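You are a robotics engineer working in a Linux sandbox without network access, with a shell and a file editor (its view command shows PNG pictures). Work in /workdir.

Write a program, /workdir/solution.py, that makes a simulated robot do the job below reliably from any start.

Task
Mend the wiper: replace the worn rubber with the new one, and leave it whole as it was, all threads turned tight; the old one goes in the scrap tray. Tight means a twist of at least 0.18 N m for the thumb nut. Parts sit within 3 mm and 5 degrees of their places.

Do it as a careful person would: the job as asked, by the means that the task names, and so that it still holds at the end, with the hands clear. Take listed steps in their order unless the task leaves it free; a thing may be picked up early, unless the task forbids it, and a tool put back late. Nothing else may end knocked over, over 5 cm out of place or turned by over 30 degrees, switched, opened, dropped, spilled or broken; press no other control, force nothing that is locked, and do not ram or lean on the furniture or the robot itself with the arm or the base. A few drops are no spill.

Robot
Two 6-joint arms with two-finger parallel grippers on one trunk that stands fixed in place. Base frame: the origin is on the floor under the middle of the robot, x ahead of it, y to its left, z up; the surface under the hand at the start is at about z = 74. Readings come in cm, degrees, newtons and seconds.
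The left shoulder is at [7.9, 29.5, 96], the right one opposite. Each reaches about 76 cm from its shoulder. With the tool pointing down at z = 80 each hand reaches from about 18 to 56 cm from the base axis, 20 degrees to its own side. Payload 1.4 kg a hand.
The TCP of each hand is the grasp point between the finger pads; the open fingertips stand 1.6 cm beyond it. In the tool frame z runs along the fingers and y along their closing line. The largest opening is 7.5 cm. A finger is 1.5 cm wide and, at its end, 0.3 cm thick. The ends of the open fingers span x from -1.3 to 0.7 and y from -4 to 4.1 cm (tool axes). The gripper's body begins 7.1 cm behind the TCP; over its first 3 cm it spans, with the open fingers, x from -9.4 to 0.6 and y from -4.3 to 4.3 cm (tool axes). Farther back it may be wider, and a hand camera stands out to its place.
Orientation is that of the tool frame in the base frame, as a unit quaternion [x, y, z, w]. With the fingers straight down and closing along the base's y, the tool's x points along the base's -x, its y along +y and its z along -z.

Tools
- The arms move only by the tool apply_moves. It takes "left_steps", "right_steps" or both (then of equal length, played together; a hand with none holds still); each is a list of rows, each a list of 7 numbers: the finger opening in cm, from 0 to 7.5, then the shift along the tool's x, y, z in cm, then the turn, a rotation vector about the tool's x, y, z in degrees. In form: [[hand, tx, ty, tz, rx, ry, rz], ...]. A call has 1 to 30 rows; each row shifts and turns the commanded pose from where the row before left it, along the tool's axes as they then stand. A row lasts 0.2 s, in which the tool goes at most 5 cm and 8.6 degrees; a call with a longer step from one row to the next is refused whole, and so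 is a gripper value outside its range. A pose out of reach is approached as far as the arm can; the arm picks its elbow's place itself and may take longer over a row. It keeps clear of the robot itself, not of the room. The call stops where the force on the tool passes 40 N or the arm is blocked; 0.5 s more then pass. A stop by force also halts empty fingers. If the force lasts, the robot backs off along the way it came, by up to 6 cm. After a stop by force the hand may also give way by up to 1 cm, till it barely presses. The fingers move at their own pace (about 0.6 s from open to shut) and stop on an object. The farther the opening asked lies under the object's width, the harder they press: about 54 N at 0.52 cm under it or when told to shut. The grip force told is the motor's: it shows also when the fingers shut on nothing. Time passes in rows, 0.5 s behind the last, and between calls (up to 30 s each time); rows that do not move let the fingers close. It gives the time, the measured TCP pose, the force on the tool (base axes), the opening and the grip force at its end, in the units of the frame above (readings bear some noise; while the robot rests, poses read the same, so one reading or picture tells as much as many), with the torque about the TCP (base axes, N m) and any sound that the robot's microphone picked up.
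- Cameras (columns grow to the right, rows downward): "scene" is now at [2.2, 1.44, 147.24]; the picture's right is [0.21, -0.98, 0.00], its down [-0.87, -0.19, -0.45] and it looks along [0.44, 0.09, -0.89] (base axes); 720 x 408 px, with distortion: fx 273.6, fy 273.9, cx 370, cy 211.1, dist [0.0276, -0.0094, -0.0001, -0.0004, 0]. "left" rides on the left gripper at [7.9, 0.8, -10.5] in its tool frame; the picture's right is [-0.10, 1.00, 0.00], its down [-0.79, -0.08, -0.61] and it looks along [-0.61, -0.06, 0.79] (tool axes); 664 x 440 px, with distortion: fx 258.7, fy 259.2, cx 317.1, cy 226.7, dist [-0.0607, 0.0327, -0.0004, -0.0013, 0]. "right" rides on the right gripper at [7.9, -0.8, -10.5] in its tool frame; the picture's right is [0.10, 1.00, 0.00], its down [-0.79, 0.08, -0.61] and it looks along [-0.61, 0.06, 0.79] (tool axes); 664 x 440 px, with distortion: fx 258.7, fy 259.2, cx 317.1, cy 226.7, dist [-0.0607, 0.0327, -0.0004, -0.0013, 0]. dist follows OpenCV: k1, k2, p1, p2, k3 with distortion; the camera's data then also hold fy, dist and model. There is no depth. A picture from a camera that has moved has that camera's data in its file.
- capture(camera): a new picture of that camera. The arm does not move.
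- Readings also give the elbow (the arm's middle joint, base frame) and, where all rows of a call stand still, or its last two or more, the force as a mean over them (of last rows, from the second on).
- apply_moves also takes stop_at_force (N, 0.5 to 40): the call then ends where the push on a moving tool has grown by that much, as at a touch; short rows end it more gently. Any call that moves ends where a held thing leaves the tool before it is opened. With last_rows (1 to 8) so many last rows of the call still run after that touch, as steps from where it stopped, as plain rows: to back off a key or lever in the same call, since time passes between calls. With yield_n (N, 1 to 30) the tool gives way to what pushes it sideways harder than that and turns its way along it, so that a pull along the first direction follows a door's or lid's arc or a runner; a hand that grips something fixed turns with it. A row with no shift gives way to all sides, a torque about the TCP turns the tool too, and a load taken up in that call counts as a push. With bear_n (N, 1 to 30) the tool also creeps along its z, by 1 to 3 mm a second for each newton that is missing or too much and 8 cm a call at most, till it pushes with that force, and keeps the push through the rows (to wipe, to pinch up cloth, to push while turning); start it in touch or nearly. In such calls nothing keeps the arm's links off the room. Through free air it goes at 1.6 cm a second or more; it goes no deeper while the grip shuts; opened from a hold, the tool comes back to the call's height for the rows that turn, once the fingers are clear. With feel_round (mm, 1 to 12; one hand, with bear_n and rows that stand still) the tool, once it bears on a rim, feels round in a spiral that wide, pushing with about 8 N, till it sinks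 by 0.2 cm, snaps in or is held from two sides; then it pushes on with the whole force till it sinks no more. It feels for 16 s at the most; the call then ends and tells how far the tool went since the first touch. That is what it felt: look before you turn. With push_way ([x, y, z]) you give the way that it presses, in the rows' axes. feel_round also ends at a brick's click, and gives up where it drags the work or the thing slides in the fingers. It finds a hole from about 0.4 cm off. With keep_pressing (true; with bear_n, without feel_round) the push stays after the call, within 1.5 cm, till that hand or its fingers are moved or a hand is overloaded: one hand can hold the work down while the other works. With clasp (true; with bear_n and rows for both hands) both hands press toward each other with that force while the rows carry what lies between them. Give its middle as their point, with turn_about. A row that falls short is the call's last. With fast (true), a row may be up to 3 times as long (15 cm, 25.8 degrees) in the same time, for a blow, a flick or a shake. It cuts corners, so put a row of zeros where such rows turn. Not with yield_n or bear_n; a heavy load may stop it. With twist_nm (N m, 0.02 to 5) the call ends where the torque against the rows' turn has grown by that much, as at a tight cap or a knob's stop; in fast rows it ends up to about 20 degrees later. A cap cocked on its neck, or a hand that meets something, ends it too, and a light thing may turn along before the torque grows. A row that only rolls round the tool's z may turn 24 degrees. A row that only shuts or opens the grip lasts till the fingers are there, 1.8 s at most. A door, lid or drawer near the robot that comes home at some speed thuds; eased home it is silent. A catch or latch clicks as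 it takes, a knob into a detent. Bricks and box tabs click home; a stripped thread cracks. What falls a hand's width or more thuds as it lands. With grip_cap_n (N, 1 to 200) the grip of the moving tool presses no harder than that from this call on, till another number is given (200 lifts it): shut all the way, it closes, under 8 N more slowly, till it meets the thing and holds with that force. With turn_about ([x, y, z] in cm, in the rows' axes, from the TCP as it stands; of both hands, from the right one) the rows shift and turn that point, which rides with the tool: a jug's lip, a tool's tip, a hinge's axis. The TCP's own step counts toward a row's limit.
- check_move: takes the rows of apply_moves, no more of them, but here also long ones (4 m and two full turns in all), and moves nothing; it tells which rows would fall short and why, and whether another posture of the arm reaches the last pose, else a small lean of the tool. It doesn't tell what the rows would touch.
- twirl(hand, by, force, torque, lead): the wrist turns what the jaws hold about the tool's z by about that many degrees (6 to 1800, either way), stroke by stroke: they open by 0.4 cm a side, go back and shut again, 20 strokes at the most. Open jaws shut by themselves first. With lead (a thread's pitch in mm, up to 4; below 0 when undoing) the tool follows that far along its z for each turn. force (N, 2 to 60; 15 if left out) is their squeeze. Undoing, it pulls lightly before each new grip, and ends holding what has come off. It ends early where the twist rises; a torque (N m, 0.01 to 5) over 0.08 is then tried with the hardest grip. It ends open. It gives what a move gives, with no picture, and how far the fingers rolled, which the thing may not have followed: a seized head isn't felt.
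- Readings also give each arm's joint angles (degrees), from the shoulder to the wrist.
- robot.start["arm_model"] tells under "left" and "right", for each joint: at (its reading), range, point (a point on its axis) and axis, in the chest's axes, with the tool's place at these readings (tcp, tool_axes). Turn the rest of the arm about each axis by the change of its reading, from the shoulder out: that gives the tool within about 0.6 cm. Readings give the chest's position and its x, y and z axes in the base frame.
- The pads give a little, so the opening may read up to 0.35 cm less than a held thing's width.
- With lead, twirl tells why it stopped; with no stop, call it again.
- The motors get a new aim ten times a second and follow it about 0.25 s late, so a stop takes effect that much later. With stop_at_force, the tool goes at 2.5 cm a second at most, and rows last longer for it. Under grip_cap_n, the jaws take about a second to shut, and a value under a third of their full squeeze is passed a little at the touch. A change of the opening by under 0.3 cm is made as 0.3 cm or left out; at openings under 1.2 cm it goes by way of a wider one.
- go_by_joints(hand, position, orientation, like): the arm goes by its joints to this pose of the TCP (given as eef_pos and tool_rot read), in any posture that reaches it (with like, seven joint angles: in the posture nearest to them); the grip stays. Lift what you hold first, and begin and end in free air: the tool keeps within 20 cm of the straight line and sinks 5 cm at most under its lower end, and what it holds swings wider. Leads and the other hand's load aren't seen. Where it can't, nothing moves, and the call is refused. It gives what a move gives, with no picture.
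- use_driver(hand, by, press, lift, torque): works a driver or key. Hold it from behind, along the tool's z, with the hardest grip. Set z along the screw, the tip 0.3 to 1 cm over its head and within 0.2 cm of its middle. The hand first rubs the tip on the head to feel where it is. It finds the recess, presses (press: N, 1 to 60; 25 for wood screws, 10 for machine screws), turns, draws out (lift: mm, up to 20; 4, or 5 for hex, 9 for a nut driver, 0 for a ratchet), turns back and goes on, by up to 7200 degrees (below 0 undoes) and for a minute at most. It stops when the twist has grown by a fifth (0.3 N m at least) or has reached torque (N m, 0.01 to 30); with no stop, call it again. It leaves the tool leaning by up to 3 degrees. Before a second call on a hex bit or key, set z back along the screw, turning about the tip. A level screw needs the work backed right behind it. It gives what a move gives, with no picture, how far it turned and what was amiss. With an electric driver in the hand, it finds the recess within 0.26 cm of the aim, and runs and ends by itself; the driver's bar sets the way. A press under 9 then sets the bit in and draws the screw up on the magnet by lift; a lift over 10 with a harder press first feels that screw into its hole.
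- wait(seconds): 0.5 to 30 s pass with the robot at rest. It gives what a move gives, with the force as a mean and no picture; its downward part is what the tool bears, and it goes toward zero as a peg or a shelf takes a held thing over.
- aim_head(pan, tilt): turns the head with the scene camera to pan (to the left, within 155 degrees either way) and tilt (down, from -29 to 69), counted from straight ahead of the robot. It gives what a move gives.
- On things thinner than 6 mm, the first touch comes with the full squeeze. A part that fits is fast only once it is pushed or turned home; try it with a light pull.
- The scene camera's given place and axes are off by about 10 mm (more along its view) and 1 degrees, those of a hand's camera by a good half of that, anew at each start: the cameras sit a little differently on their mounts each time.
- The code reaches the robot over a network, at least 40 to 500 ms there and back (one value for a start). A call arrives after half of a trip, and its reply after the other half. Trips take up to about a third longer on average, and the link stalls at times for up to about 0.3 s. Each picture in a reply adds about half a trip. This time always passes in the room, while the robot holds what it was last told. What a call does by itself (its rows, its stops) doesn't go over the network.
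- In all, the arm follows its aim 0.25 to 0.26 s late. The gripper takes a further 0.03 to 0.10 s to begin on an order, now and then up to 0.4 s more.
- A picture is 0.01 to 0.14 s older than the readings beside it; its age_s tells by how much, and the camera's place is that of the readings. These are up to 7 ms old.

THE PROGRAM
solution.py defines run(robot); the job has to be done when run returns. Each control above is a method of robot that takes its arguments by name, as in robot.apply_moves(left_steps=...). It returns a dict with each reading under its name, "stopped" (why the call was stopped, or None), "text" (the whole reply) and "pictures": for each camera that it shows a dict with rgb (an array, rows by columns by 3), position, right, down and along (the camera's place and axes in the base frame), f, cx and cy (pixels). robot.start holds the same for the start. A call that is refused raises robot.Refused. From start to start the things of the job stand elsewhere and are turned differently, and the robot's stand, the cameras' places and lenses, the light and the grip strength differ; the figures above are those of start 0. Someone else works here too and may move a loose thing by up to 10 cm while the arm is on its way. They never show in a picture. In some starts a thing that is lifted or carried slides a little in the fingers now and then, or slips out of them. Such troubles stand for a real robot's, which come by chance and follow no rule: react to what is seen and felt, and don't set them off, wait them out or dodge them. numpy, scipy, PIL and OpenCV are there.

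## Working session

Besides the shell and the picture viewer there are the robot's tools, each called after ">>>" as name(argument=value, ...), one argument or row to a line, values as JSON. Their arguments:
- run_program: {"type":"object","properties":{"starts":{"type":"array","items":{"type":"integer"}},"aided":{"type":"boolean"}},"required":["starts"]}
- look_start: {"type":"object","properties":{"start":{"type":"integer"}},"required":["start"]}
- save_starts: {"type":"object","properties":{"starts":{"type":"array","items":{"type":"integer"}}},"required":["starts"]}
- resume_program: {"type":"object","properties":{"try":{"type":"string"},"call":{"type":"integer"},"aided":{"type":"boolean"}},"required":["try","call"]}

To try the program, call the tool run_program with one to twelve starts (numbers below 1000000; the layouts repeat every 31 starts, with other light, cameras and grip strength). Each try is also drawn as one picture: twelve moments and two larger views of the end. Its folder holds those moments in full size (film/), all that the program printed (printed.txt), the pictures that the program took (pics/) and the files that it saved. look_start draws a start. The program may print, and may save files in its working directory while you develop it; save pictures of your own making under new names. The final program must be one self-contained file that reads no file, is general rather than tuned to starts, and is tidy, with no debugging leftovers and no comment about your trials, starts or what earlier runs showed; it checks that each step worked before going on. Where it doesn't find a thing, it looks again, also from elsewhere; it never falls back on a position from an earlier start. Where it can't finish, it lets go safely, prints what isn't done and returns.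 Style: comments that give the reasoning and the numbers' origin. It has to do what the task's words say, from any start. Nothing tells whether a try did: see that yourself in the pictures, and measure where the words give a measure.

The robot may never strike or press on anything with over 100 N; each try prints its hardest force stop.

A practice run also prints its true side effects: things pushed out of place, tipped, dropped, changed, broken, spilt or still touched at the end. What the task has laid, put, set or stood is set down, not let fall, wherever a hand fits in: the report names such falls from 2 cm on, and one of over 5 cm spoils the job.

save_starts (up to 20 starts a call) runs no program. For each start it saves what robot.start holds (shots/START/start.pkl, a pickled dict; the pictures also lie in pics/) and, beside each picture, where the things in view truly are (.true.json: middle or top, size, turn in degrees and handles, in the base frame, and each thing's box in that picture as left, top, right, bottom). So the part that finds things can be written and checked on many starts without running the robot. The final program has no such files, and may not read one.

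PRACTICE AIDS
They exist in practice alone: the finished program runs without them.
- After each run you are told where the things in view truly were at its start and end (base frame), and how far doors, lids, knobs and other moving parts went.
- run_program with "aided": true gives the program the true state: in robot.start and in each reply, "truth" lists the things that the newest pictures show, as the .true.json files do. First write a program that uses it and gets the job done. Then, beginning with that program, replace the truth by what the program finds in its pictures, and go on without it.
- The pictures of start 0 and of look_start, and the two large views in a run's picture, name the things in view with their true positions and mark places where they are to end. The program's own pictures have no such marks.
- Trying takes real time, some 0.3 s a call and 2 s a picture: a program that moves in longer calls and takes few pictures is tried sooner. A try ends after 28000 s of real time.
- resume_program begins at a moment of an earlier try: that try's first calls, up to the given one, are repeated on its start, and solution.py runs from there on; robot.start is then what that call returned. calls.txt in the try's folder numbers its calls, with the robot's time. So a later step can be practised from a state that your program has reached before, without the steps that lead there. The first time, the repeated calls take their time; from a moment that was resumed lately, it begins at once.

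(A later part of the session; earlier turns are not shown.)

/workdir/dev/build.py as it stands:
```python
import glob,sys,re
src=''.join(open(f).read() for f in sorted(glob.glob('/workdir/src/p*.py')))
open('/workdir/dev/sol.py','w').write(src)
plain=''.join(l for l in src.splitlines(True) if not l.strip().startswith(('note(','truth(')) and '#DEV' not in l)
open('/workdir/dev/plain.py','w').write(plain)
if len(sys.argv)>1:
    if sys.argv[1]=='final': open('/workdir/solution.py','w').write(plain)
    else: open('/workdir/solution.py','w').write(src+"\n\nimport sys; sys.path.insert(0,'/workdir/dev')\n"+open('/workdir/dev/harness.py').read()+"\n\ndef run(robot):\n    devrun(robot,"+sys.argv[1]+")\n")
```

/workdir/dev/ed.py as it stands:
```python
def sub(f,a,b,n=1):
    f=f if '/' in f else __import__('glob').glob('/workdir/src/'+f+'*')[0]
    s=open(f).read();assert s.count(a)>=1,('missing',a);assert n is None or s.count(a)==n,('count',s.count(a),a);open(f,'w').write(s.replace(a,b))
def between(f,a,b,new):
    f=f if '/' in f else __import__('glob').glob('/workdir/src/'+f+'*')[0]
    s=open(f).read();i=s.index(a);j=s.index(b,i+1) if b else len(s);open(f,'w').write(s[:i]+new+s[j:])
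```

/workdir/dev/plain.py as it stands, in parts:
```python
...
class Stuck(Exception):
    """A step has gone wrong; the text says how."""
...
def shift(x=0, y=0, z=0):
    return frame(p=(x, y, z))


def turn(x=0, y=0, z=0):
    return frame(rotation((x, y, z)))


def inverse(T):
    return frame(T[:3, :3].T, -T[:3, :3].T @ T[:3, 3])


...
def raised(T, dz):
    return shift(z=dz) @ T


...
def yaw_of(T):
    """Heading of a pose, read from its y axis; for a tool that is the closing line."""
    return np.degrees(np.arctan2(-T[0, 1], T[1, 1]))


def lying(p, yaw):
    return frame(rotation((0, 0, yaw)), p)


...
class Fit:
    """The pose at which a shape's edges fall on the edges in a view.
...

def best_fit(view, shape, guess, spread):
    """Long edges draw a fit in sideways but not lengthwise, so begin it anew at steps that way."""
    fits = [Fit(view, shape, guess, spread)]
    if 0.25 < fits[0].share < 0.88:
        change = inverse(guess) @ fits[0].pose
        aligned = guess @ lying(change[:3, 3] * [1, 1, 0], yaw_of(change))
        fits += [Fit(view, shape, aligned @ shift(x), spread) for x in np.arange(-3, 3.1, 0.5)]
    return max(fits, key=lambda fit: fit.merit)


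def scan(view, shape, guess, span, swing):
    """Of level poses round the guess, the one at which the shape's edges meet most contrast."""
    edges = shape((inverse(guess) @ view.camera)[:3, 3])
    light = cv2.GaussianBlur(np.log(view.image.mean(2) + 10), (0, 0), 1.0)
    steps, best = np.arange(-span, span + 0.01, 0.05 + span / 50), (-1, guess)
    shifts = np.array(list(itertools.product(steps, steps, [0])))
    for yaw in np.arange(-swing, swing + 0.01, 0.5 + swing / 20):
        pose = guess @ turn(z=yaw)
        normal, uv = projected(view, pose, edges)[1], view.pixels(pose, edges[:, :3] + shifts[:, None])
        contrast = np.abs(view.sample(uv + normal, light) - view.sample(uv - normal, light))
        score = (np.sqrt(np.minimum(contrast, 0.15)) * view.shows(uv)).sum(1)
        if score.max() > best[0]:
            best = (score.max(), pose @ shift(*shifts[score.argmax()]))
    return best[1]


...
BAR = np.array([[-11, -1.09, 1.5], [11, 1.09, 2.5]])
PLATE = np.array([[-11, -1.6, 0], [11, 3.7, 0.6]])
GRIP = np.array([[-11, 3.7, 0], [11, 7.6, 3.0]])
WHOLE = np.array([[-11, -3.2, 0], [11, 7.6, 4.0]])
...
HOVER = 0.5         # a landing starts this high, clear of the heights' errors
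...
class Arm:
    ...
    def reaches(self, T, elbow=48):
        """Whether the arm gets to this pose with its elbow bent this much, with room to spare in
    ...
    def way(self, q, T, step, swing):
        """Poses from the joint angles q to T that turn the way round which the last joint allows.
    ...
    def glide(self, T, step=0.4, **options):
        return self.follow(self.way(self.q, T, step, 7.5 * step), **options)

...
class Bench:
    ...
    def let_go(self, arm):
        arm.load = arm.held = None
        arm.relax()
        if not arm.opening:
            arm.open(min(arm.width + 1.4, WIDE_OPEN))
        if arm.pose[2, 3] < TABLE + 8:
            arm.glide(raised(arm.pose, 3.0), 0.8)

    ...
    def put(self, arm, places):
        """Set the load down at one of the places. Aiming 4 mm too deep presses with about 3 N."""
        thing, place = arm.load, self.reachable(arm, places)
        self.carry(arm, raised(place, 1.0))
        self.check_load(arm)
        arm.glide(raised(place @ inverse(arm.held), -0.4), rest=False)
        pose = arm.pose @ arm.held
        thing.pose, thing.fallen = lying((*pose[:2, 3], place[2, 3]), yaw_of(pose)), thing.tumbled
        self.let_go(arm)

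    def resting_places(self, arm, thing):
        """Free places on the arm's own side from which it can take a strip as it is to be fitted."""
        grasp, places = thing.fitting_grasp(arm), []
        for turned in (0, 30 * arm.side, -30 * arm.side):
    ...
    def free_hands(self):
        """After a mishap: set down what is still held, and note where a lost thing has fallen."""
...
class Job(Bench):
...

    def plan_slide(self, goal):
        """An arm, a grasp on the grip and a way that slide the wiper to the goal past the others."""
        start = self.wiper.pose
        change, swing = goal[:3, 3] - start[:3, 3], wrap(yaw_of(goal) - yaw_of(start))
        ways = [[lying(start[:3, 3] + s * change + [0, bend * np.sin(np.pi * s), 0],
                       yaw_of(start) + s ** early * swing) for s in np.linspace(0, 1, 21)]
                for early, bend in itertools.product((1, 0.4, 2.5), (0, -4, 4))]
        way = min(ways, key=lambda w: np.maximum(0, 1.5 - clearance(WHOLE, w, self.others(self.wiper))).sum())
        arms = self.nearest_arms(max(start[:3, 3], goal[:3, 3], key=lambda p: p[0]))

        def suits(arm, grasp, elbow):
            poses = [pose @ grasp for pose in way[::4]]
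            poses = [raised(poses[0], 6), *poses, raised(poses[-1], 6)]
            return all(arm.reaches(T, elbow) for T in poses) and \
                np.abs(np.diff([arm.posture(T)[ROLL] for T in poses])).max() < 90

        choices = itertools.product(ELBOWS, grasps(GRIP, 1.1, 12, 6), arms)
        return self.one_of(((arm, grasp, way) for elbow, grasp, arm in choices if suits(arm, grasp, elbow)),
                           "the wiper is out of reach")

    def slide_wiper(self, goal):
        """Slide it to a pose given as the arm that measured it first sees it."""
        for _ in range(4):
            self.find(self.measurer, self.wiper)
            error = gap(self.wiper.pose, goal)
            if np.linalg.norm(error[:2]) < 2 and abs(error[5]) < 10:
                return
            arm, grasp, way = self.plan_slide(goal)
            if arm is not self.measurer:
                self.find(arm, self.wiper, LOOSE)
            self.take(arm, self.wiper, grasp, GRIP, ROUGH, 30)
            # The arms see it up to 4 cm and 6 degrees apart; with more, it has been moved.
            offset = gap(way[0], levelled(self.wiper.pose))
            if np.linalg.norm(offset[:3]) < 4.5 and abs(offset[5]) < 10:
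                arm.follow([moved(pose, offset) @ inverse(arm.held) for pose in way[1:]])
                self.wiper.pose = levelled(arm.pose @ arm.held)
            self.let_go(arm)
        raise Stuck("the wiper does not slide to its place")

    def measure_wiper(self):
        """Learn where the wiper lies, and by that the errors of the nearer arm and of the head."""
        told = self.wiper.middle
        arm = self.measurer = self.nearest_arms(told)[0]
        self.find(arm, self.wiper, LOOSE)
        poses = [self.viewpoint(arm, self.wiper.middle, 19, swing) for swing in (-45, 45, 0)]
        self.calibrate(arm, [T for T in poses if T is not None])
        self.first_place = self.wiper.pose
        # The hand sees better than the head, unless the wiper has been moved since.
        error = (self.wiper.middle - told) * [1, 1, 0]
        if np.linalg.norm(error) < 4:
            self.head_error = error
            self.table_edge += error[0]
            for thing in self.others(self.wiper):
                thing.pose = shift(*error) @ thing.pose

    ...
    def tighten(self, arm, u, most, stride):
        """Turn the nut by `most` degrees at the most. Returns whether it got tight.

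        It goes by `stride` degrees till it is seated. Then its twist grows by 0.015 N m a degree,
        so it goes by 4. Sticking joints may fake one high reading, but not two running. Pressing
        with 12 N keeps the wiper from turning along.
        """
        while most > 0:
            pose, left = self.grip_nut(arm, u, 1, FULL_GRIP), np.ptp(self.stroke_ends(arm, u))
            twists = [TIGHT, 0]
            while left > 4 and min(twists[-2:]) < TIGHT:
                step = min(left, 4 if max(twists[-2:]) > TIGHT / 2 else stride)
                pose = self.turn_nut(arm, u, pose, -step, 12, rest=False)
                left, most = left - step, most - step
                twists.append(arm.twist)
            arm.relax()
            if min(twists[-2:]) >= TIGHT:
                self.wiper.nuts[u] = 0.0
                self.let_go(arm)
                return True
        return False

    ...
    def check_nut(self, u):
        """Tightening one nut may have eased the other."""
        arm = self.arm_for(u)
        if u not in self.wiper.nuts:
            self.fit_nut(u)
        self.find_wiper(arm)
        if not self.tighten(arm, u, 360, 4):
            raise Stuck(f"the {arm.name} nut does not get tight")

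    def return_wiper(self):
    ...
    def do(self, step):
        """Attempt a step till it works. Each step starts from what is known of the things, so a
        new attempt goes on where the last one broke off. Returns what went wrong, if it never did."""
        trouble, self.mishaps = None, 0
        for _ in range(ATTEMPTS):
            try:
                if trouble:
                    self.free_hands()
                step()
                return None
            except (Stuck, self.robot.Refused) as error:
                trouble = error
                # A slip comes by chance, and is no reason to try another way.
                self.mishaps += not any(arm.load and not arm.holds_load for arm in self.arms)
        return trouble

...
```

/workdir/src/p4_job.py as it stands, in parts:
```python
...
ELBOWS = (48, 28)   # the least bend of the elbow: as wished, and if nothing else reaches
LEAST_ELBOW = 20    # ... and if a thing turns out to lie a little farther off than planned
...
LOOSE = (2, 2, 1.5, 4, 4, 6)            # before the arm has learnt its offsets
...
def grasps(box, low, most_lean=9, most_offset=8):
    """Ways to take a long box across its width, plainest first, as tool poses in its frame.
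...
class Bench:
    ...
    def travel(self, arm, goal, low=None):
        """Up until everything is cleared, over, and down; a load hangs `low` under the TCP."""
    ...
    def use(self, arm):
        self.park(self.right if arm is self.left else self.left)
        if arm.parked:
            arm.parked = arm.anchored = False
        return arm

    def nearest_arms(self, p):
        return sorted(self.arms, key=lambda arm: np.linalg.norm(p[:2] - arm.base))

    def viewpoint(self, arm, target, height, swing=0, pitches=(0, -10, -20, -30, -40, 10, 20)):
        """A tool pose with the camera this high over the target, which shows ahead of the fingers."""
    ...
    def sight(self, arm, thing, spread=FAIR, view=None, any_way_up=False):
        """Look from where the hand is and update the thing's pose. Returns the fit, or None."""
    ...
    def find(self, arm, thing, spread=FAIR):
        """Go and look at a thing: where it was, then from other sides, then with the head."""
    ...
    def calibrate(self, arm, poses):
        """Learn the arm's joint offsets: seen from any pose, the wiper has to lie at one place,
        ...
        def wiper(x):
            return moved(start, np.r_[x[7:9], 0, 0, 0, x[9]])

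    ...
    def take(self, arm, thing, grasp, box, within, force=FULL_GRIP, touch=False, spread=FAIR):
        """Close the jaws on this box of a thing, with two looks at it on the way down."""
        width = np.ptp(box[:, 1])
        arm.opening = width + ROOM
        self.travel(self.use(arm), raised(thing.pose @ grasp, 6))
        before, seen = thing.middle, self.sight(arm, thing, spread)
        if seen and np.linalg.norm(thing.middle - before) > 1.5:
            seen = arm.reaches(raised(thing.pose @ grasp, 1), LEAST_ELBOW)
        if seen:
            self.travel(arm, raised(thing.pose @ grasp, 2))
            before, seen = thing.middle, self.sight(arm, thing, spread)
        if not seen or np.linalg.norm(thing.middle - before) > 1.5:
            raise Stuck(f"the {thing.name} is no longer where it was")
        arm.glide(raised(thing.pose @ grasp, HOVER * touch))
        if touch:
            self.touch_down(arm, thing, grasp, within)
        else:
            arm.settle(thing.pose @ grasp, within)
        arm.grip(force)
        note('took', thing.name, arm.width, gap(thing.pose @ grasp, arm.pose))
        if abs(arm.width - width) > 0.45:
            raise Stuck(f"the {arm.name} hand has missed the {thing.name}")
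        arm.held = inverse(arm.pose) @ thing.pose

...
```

```bash
cd /workdir/dev; python3 - <<'E'
from ed import *
sub('p2','PLATE = np.array([[-11, -1.6, 0], [11, 3.7, 0.6]])','PLATE = np.array([[-11, -1.6, 0], [11, 3.55, 0.6]])')
sub('p2','GRIP = np.array([[-11, 3.7, 0], [11, 7.6, 3.0]])','GRIP = np.array([[-11, 3.35, 0], [11, 7.6, 2.1]])       # its shoulders are round from 1.4 up')
sub('p5','''        choices = itertools.product(ELBOWS, grasps(GRIP, 1.1, 12, 6), arms)
''','''        # One finger goes right down to the plate, so that even with a lean the other gets under
        # the grip's shoulder.
        choices = itertools.product(ELBOWS, grasps(GRIP, PLATE[1, 2], 9, 6), arms)
''')
between('p1','def best_fit(','def scan(','''def best_fit(view, shape, guess, spread):
    """Long edges draw a fit in sideways but not lengthwise, so begin it anew at steps that way.
    If it still is poor, it may have caught only one end: begin it anew tilted about either end."""
    def best():
        return max(fits, key=lambda fit: fit.merit)

    fits = [Fit(view, shape, guess, spread)]
    if 0.25 < best().share < 0.88:
        change = inverse(guess) @ best().pose
        aligned = guess @ lying(change[:3, 3] * [1, 1, 0], yaw_of(change))
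        fits += [Fit(view, shape, aligned @ shift(x), spread) for x in np.arange(-3, 3.1, 0.5)]
    if 0.25 < best().share < 0.75:
        fits += [Fit(view, shape, best().pose @ shift(x) @ turn(y=k * spread[4]) @ shift(-x), spread)
                 for x, k in itertools.product((-8, 8), (-2, -1, 1, 2))]
    return best()


''')
between('p4','        self.travel(self.use(arm), raised(thing.pose @ grasp, 6))','        arm.glide(raised(thing.pose @ grasp, HOVER * touch))','''        for height in (6, 2):
            if not arm.reaches(raised(thing.pose @ grasp, height), LEAST_ELBOW):
                raise Stuck(f"the {thing.name} lies out of the {arm.name} arm's reach")
            self.travel(self.use(arm), raised(thing.pose @ grasp, height))
            before = thing.middle
            if not self.sight(arm, thing, spread):
                raise Stuck(f"the {thing.name} is no longer where it was")
        if np.linalg.norm(thing.middle - before) > 1.5:
            raise Stuck(f"the {thing.name} has just been moved")
''')
sub('p5','''            if arm is not self.measurer:
                self.find(arm, self.wiper, LOOSE)
''','''            if not arm.offsets.any():
                self.look_round(arm)
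            elif arm is not self.measurer:
                self.find(arm, self.wiper, LOOSE)
''')
sub('p5','''        arm = self.measurer = self.nearest_arms(told)[0]
        self.find(arm, self.wiper, LOOSE)
        poses = [self.viewpoint(arm, self.wiper.middle, 19, swing) for swing in (-45, 45, 0)]
        self.calibrate(arm, [T for T in poses if T is not None])
''','''        self.measurer = self.nearest_arms(told)[0]
        self.look_round(self.measurer)
''')
sub('p5','''    def plan_slide(self, goal):''','''    def look_round(self, arm):
        """Look at the wiper from three sides, which gives the arm a first calibration."""
        self.find(arm, self.wiper, LOOSE)
        poses = [self.viewpoint(arm, self.wiper.middle, 19, swing) for swing in (-45, 45, 0)]
        self.calibrate(arm, [T for T in poses if T is not None])

    def plan_slide(self, goal):''')
E
sed -n '/def take(/,/def touch_down/p' ../src/p4_job.py; python3 build.py "last=2"; python3 lint.py plain.py
```

```text
    def take(self, arm, thing, grasp, box, within, force=FULL_GRIP, touch=False, spread=FAIR):
        """Close the jaws on this box of a thing, with two looks at it on the way down."""
        width = np.ptp(box[:, 1])
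        arm.opening = width + ROOM
        for height in (6, 2):
            if not arm.reaches(raised(thing.pose @ grasp, height), LEAST_ELBOW):
                raise Stuck(f"the {thing.name} lies out of the {arm.name} arm's reach")
            self.travel(self.use(arm), raised(thing.pose @ grasp, height))
            before = thing.middle
            if not self.sight(arm, thing, spread):
                raise Stuck(f"the {thing.name} is no longer where it was")
        if np.linalg.norm(thing.middle - before) > 1.5:
            raise Stuck(f"the {thing.name} has just been moved")
        arm.glide(raised(thing.pose @ grasp, HOVER * touch))
        if touch:
            self.touch_down(arm, thing, grasp, within)
        else:
            arm.settle(thing.pose @ grasp, within)
        arm.grip(force)
        note('took', thing.name, arm.width, gap(thing.pose @ grasp, arm.pose))
        if abs(arm.width - width) > 0.45:
            raise Stuck(f"the {arm.name} hand has missed the {thing.name}")
        arm.held = inverse(arm.pose) @ thing.pose

    def touch_down(self, arm, thing, grasp, within):
undefined set()
no attr set()
unused ['run']
long []
```

>>> run_program(
  starts=[2044,29,21,13,30,1037],
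  aided=true,
)

```text
start 2044: the program ran to its end; ended at 59 s after 38 calls; force stops 0; side effects: none; picture: runs/068_start2044/film.png
truly, at the start (base frame, cm): wiper handle middle [52.6, 10.2, 75.8], turned -114.0 degrees; new rubber middle [60.9, -21.1, 75.0], turned -46.0 degrees; clamp bar middle [49.9, 11.4, 76.0], turned -114.0 degrees; thumb nut middle [52.3, 16.9, 77.2], turned -114.0 degrees; thumb nut middle [47.5, 5.9, 77.2], turned -114.0 degrees; worn rubber middle [49.0, 11.8, 75.0], turned -114.0 degrees; scrap top [64.4, 32.4, 74.4], turned -85.0 degrees; scrap tray middle [64.4, 32.4, 75.1], turned -85.0 degrees
truly, at the end (base frame, cm): wiper handle middle [35.5, 0.5, 75.8], turned -92.0 degrees; new rubber middle [60.9, -21.1, 75.0], turned -46.0 degrees; clamp bar middle [32.5, 0.7, 76.0], turned -92.0 degrees; thumb nut middle [32.7, 6.7, 77.2], turned -92.0 degrees; thumb nut middle [32.2, -5.3, 77.2], turned -92.0 degrees; worn rubber middle [31.5, 0.7, 75.0], turned -92.0 degrees; spare rubber board middle [64.4, -20.0, 74.3], turned -90.0 degrees

start 29: the program ran to its end; ended at 74 s after 49 calls; force stops 0; side effects: none; picture: runs/068_start29/film.png
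truly, at the start (base frame, cm): wiper handle middle [52.6, 10.2, 75.8], turned -114.0 degrees; new rubber middle [60.9, -21.1, 75.0], turned -47.0 degrees; clamp bar middle [49.9, 11.4, 76.0], turned -114.0 degrees; thumb nut middle [52.3, 16.9, 77.2], turned -114.0 degrees; thumb nut middle [47.5, 5.9, 77.2], turned -114.0 degrees; worn rubber middle [49.0, 11.8, 75.0], turned -114.0 degrees; scrap top [64.4, 32.4, 74.4], turned -86.0 degrees; spare rubber board middle [64.4, -20.0, 74.3], turned -90.0 degrees; scrap tray middle [64.4, 32.4, 75.1], turned -86.0 degrees
truly, at the end (base frame, cm): wiper handle middle [35.6, 0.6, 75.8], turned -91.0 degrees; new rubber middle [60.9, -21.1, 75.0], turned -47.0 degrees; clamp bar middle [32.6, 0.7, 76.0], turned -91.0 degrees; thumb nut middle [32.8, 6.7, 77.2], turned -91.0 degrees; thumb nut middle [32.5, -5.3, 77.2], turned -91.0 degrees; worn rubber middle [31.7, 0.7, 75.0], turned -91.0 degrees; spare rubber board middle [64.4, -20.0, 74.3], turned -90.0 degrees

start 21: the program ran to its end; ended at 91 s after 53 calls; force stops 0; side effects: none; picture: runs/068_start21/film.png
truly, at the start (base frame, cm): wiper handle middle [57.2, 6.0, 75.8], turned -119.0 degrees; new rubber middle [45.3, -18.5, 75.0], turned -7.0 degrees; clamp bar middle [54.6, 7.4, 76.0], turned -119.0 degrees; thumb nut middle [57.5, 12.7, 77.2], turned -119.0 degrees; thumb nut middle [51.7, 2.2, 77.2], turned -119.0 degrees; worn rubber middle [53.8, 7.9, 75.0], turned -119.0 degrees; scrap top [52.9, 32.3, 74.4], turned -93.0 degrees; scrap tray middle [52.9, 32.3, 75.1], turned -93.0 degrees; spare rubber board middle [54.1, -21.3, 74.3], turned -86.0 degrees
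truly, at the end (base frame, cm): wiper handle middle [35.5, 0.4, 75.8], turned -92.0 degrees; new rubber middle [45.3, -18.5, 75.0], turned -7.0 degrees; clamp bar middle [32.5, 0.5, 76.0], turned -92.0 degrees; thumb nut middle [32.6, 6.5, 77.2], turned -92.0 degrees; thumb nut middle [32.3, -5.5, 77.2], turned -92.0 degrees; worn rubber middle [31.5, 0.5, 75.0], turned -92.0 degrees; spare rubber board middle [54.1, -21.3, 74.3], turned -86.0 degrees

start 13: the program ran to its end; ended at 84 s after 56 calls; force stops 0; side effects: none; picture: runs/068_start13/film.png
truly, at the start (base frame, cm): wiper handle middle [53.2, -5.5, 75.8], turned -59.0 degrees; new rubber middle [55.9, -23.7, 75.0], turned -177.0 degrees; clamp bar middle [50.6, -7.1, 76.0], turned -59.0 degrees; thumb nut middle [47.5, -1.9, 77.2], turned -59.0 degrees; thumb nut middle [53.6, -12.2, 77.2], turned -59.0 degrees; worn rubber middle [49.8, -7.5, 75.0], turned -59.0 degrees; scrap top [52.9, 24.5, 74.4], turned -109.0 degrees; scrap tray middle [52.9, 24.5, 75.1], turned -109.0 degrees; spare rubber board middle [54.5, -27.5, 74.3], turned -90.0 degrees
truly, at the end (base frame, cm): wiper handle middle [37.8, -1.6, 75.8], turned -90.0 degrees; new rubber middle [55.9, -23.7, 75.0], turned -177.0 degrees; clamp bar middle [34.8, -1.6, 76.0], turned -90.0 degrees; thumb nut middle [34.9, 4.4, 77.2], turned -90.0 degrees; thumb nut middle [34.8, -7.6, 77.2], turned -90.0 degrees; worn rubber middle [33.9, -1.6, 75.0], turned -90.0 degrees; scrap top [52.9, 24.5, 74.4], turned -109.0 degrees; spare rubber board middle [54.5, -27.5, 74.3], turned -90.0 degrees; scrap tray middle [52.9, 24.5, 75.1], turned -109.0 degrees; wiper leaflet middle [78.5, -2.5, 87.3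], turned -90.0 degrees

start 30: the program ran to its end; ended at 57 s after 34 calls; force stops 0; side effects: none; picture: runs/068_start30/film.png
truly, at the start (base frame, cm): wiper handle middle [53.5, 11.3, 75.8], turned -132.0 degrees; new rubber middle [54.5, -14.7, 75.0], turned -56.0 degrees; clamp bar middle [51.3, 13.3, 76.0], turned -132.0 degrees; thumb nut middle [55.3, 17.8, 77.2], turned -132.0 degrees; thumb nut middle [47.3, 8.9, 77.2], turned -132.0 degrees; worn rubber middle [50.6, 13.9, 75.0], turned -132.0 degrees; scrap top [54.1, 35.1, 74.4], turned -84.0 degrees; scrap tray middle [54.1, 35.1, 75.1], turned -84.0 degrees; spare rubber board middle [51.8, -15.5, 74.3], turned -100.0 degrees
truly, at the end (base frame, cm): wiper handle middle [35.3, 7.3, 75.8], turned -92.0 degrees; new rubber middle [54.5, -14.7, 75.0], turned -56.0 degrees; clamp bar middle [32.3, 7.5, 76.0], turned -92.0 degrees; thumb nut middle [32.5, 13.4, 77.2], turned -92.0 degrees; thumb nut middle [32.0, 1.5, 77.2], turned -92.0 degrees; worn rubber middle [31.3, 7.5, 75.0], turned -92.0 degrees; spare rubber board middle [51.8, -15.5, 74.3], turned -100.0 degrees; scrap tray middle [54.1, 35.1, 75.1], turned -84.0 degrees; wiper leaflet middle [78.5, 7.5, 87.3], turned -90.0 degrees

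start 1037: the program ran to its end; ended at 52 s after 36 calls; force stops 0; side effects: none; picture: runs/068_start1037/film.png
truly, at the start (base frame, cm): wiper handle middle [49.0, 11.4, 75.8], turned -108.0 degrees; new rubber middle [64.1, -14.4, 75.0], turned -117.0 degrees; clamp bar middle [46.2, 12.3, 76.0], turned -108.0 degrees; thumb nut middle [48.0, 18.0, 77.2], turned -108.0 degrees; thumb nut middle [44.3, 6.6, 77.2], turned -108.0 degrees; worn rubber middle [45.3, 12.6, 75.0], turned -108.0 degrees; scrap tray middle [56.1, 31.0, 75.1], turned -92.0 degrees; spare rubber board middle [56.2, -19.8, 74.3], turned -98.0 degrees
truly, at the end (base frame, cm): wiper handle middle [34.2, 1.0, 75.8], turned -93.0 degrees; new rubber middle [64.1, -14.4, 75.0], turned -117.0 degrees; clamp bar middle [31.2, 1.1, 76.0], turned -93.0 degrees; thumb nut middle [31.5, 7.1, 77.2], turned -93.0 degrees; thumb nut middle [30.9, -4.9, 77.2], turned -93.0 degrees; worn rubber middle [30.3, 1.1, 75.0], turned -93.0 degrees; spare rubber board middle [56.2, -19.8, 74.3], turned -98.0 degrees; scrap tray middle [56.1, 31.0, 75.1], turned -92.0 degrees
```

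```bash
cd /workdir; for s in 2044 29 21 13 30 1037; do echo == $s; grep -E "slide |slid |took|TROUBLE|cal|stopped" runs/068_start$s/notes.txt | cut -c1-170; done
```

```text
== 2044
20|27 cal [ 0.   -0.29  0.47 -1.24  0.47  0.86  0.03  0.65  0.03  1.07] [0.01 0.06 0.05 0.14 0.01 0.13]
22|29 slid [-18.3  -11.77   0.03   0.05  -0.07  22.78]
22|29 slide left [ -0.     5.22   2.67  -0.   179.45  14.12]
32|48 took wiper 4.28 [ 0.03 -0.04  0.24 -0.3   0.16 -0.  ]
38|59 slid [-0.98 -1.18 -0.3  -0.35 -0.09  1.87]
== 29
20|26 cal [ 0.    0.03 -0.03 -1.25  0.27  0.15 -0.    0.85 -0.17  0.28] [0.03 0.09 0.   0.12 0.18 0.1 ]
22|28 slid [-18.49 -11.43  -0.03   0.11  -0.05  23.91]
22|28 slide right [   6.8     5.47    2.29 -173.87    0.     46.59]
32|45 cal [ 0.    0.58  0.42  4.22  1.5  -2.1   0.03 -1.76 -3.41  0.99] [0.04 0.2  0.15 0.28 0.25 0.  ]
41|58 took wiper 4.18 [ 0.   -0.05  0.15 -0.27 -0.02 -0.13]
49|74 slid [-1.18 -0.87 -0.16 -0.04  0.02  1.88]
== 21
20|29 cal [-0.   -0.32  0.13 -1.97 -0.44  1.6   0.01  1.26 -0.81  1.36] [0.02 0.07 0.02 0.28 0.16 0.12]
22|31 slid [-23.43  -7.04  -0.01   0.06  -0.02  29.85]
22|31 slide right [   6.8     5.33    2.6  -168.25   -2.36   45.08]
35|57 cal [ 0.    0.66 -0.42  1.28 -0.36 -1.88  0.14 -0.65 -0.53  1.79] [0.06 0.15 0.11 0.05 0.3  0.04]
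45|73 took wiper 4.26 [ 0.1   0.05  0.25  0.16 -0.16 -0.04]
53|90 slid [-0.99 -0.37 -0.18 -0.26 -0.09  2.55]
== 13
23|29 cal [-0.    0.49 -0.06  3.99 -2.54  2.24 -0.03 -3.18 -0.16 -1.96] [0.03 0.03 0.01 0.29 0.32 0.16]
25|31 slid [-16.56   5.97   0.01  -0.15  -0.08 -33.12]
25|31 slide left [ -0.8    5.47   2.29   0.   150.     0.  ]
38|49 cal [ 0.    0.34 -0.29 -0.46 -2.8   2.13  0.01 -0.65 -1.5   1.38] [0.12 0.05 0.06 0.33 0.2  0.25]
48|67 took wiper 4.18 [-0.07 -0.09  0.24  0.13 -0.42  0.04]
56|84 slid [-0.48  0.97 -0.18  0.2  -0.49 -2.21]
== 30
20|30 cal [-0.    0.15  0.1   2.29  1.94 -0.71 -0.   -1.07  1.88 -0.05] [0.05 0.06 0.05 0.08 0.11 0.16]
22|32 slid [-19.8   -6.97   0.04   0.06   0.2   42.12]
22|32 slide left [   0.28    5.47    2.28   -0.   -170.     -0.  ]
28|45 took wiper 4.2 [ 0.02  0.03  0.29 -0.47  0.25  0.24]
34|57 slid [-0.58 -0.94 -0.3  -0.14 -0.07  2.63]
== 1037
20|26 cal [-0.    0.12 -0.66 -2.66  1.01  1.18  0.04  2.21 -0.55  1.42] [0.01 0.06 0.06 0.18 0.11 0.07]
22|28 slid [-15.71 -12.51   0.04   0.14   0.1   17.76]
22|28 slide left [ -0.     5.39   2.36  -0.   179.94   4.71]
30|41 took wiper 4.22 [ 0.06  0.04  0.17 -0.34  0.09  0.08]
36|52 slid [-0.62 -1.31 -0.27 -0.13 -0.07  2.37]
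```

```bash
cd /workdir/dev; python3 - <<'E'
from ed import *
sub('p5','''        """Turn the nut by `most` degrees at the most. Returns whether it got tight.
''','''        """Turn the nut by `most` degrees at the most. Returns the twist if it got tight.
''')
sub('p5','''                self.let_go(arm)
                return True
        return False

    # --- taking it apart ---''','''                self.let_go(arm)
                return min(twists[-2:])
        return None

    # --- taking it apart ---''')
sub('p5','''        if not self.tighten(arm, u, 360, 4):
            raise Stuck(f"the {arm.name} nut does not get tight")
''','''        twist = self.tighten(arm, u, 360, 4)
        if not twist:
            raise Stuck(f"the {arm.name} nut does not get tight")
        print(f"The {arm.name} nut is tight: the hand reads {twist:.2f} N m.")
''')
sub('p5','''                if trouble:
                    self.free_hands()
''','''                if trouble:
                    print(f"Trying again, because {trouble}.")
                    self.free_hands()
''')
E
python3 build.py final; python3 lint.py plain.py; cmp plain.py ../solution.py; wc ../solution.py; grep -n -i -E "note\(|truth|DEV|SPY|trial|start [0-9]|layout|run [0-9]|debug|open\(" ../solution.py; grep -n "#" ../solution.py | grep -v "# ---" | cut -c1-170
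```

```text
undefined set()
no attr set()
unused ['run']
long []
 1974 11957 95252 ../solution.py
991:    def open(self, width):
1360:            arm.open(min(arm.width + 1.4, WIDE_OPEN))
1697:        arm.open(NUT_OPEN)
16:TABLE = 74.0        # height of the table top, from the robot's description
31:# Poses
115:# Pictures, and fitting the edges of a known shape to them
139:        r = np.minimum(x * x + y * y, 3.0)      # the lens's polynomial ends with the picture
179:        return offset, peak.any(1) & (at > 3)       # 3 levels a pixel stand clear of the grain
182:# An edge is a row of 13 numbers: a point, the edge's direction, the direction that leads off the
183:# thing, the colour in which the thing stands out from what lies beside it, and the number of the
184:# loose part that it belongs to (0 for none).
185:PLAY = (0.08, 0.08, 0.6)     # how far a loose part lies off in x, y and yaw: its holes' clearance
280:            for _ in range(4):      # neighbouring points err together, so each counts as 1.4 px off
323:# A finger's outline as the hand's camera sees it, measured in its pictures: tool axes, with y
324:# counted from the finger's pad.
355:    # The camera may sit 5 mm off, which is many pixels: first try shifts all round.
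367:# The things of the job
370:# Sizes in the wiper's frame, measured in the pictures; a box is its two opposite corners.
374:GRIP = np.array([[-11, 3.35, 0], [11, 7.6, 2.1]])       # its shoulders are round from 1.4 up
378:NUT = np.array([[-1.25, -1.25, 0], [1.25, 1.25, 1.5]])  # in its own frame
379:NUT_HEAD, NUT_NECK = (0.53, 1.5), 0.63                  # heights of its head; radius under that
383:RIDGE = 0.85        # top of the handle's ridge, which runs along the rubber's back
386:# Weights of red, green and blue in which each thing stands out from what lies beside it.
433:    lopsided = False        # whether it differs from itself turned half round
434:    tumbled = False         # whether it lies on another side than its foot
438:        self.fallen = False     # it may lie aslant, or on top of something
526:        # Against the light its top turns pale, so its edges may go either way.
543:        return self.axis[2] < 0.94      # its tilt is seen to 10 degrees; leaning on its head it has 42
635:        slack = self.rubber.colour == "green" or len(self.nuts) < 2     # once opened, the strips have play
638:            # Behind the bar, 2 mm of rubber lie in its shade: unless hidden, they make the outline.
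669:PLAN_X = np.arange(14, 76, CELL)        # ends before the leaflet, whose drawings have the same colours
691:        red, blue, light = np.moveaxis(maps, -1, 0)     # logarithms: red and blue over green, green
745:# Arms
748:JOINTS = [0, 1, 3, 4, 5, 6]      # the third reading belongs to a joint that this arm lacks
751:# The joints as measured on this robot, in degrees of command ahead of the reading.
752:SAG = np.array([0, -0.17, -0.2, 0, 0, -0.08])               # middle of the friction band
753:SLIDING = np.array([0.36, 1.3, 0.75, 0.8, 0.6, 0.58])       # lead that keeps a joint going
754:BREAKAWAY = np.array([0.52, 1.45, 1.05, 0.95, 0.88, 0.8])   # lead that starts it
755:PULSE_GAIN = np.array([0.55, 1.1, 1.0, 0.8, 0.7, 0.7])      # travel per degree of lead beyond that
756:LEAST_STEP = np.array([0.06, 0.15, 0.25, 0.1, 0.08, 0.08])  # scatter of the smallest step
757:STIFFNESS = np.array([1.4, 1.4, 1.4, 0.175, 0.175, 0.175])  # N m per degree
760:# The outermost points of a hand in tool axes: the corners of its body, the heel of its fingers
761:# and its camera. They stay over the table, and ahead of the robot's body, which ends at x = 16
762:# (as check_move tells) and would block the view.
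766:FINGERTIP = 1.6     # the fingertips stand this far beyond the TCP
767:HOVER = 0.5         # a landing starts this high, clear of the heights' errors
769:FULL_GRIP = 200     # the grip cap that lifts the cap
794:        self.offsets, self.rise = np.zeros(6), 0.0      # true angles and height over the read ones
796:        self.aim_q, self.aim_pose = self.q, self.chain(self.q)[0]    # what the motors were told
798:        self.load = self.held = None        # the thing carried, and its pose in the tool's frame
888:        weight = np.array([100, 100, 100, 15, 15, 15])      # inverse rounding of the readings
912:                # Rows count to 0.01 and add up, so the aim is tracked as rounded.
948:            most = np.interp(min(q[ELBOW], last[ELBOW]), (38, 55), (2, 14))      # degrees a row
1022:            # Friction differs from place to place: learn from how far each joint went.
1078:# Finding, taking and putting things
1081:CARRY = 4.7         # loads and fingertips travel this high: just over the nuts, the tallest things
1082:ELBOWS = (48, 28)   # the least bend of the elbow: as wished, and if nothing else reaches
1083:LEAST_ELBOW = 20    # ... and if a thing turns out to lie a little farther off than planned
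1084:TIP = 40            # the most pitch; the hand's heel or its camera then nearly meets the table ...
1085:SWEEP = np.array([[-16, -6.5, 0], [14, 6.5, 0]])    # ... somewhere in this box round the fingertips
1086:ROOM = 2.0          # the jaws open this much wider than what they are to take
1088:# How far a thing may lie from its guessed pose: shift and turn, in its own axes.
1089:LOOSE = (2, 2, 1.5, 4, 4, 6)            # before the arm has learnt its offsets
1090:FAIR = (1.5, 1.5, 0.5, 1, 1, 5)         # after that
1091:CLOSE = (1, 1, 0.1, 0.3, 0.3, 3)        # flat on the table where the arm has learnt them
1092:TOUCHED = (1, 1, 0.1, 1, 1, 3)          # when its height has been felt
1095:SEEN = 0.55         # share of a shape's edges that a true fit finds; false ones stay under 0.45
1097:# Tolerances (shift and turn) of a grasp that has to be exact, and of one at the end of the reach.
1126:        self.mishaps = 0        # in the step at hand
1146:        # Friction lets a plain move sag by a centimetre. A load goes low instead, and exactly.
1151:            arrived = arm.glide(goal, 0.8)      # nearly straight down
1289:            # The wrist's readings are the least sure; the table's height is good to a few mm.
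1299:                # Besides the fit's own error, the links bend by some tenths of a mm and a degree.
1514:            thing.fallen = isinstance(thing, Nut)       # till it is seen to be upright
1533:# The job
1536:STROKE = 105        # a stroke rolls from -105 to 105; the last joint ends at 118
1537:PITCH = 0.1         # of the studs' thread
1538:THREAD = 6 * 360 + 30   # a nut comes free six turns from its seat; the fingers slip a little
1539:NUT_GRIP = 2.1      # TCP over a nut's foot: the fingertips then stay 0.5 cm over the bar
1541:TIGHT = 0.33        # the 0.18 N m asked for, and the 0.15 that friction adds to a reading at most
1542:ATTEMPTS = 10       # at each step
1544:# Tolerances of a landing on the studs. The holes find them from 1 mm off.
1546:SUNK = -0.24        # a landing ends within 0.17 cm of the tips' height, or 0.4 cm lower in the holes
1580:            for yaw in (60, -30):       # dark things behind the fingers hide their outline
1613:        # One finger goes right down to the plate, so that even with a lean the other gets under
1614:        # the grip's shoulder.
1632:            # The arms see it up to 4 cm and 6 degrees apart; with more, it has been moved.
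1646:        # The hand sees better than the head, unless the wiper has been moved since.
1711:            if Fit(arm.look(), nut.shape, seat, FAIR).share < SEEN:     # it is off its stud
1731:            # Breaking it loose takes a firm grip, and a push that holds the wiper on the table.
1798:        if arm.width > thing.width + 0.02:      # on the ridge the jaws read 4.55 to 4.6, on rubber 4.2
1867:            if np.linalg.norm(gap(arm.pose @ arm.held, goal)[:2]) > 0.6:    # it would sink beside the stud
1894:        arm.load = None         # the studs have it now
1921:        while self.wiper.nuts[u] > PITCH:       # whole strokes, up to the last turn
1954:                # A slip comes by chance, and is no reason to try another way.
```

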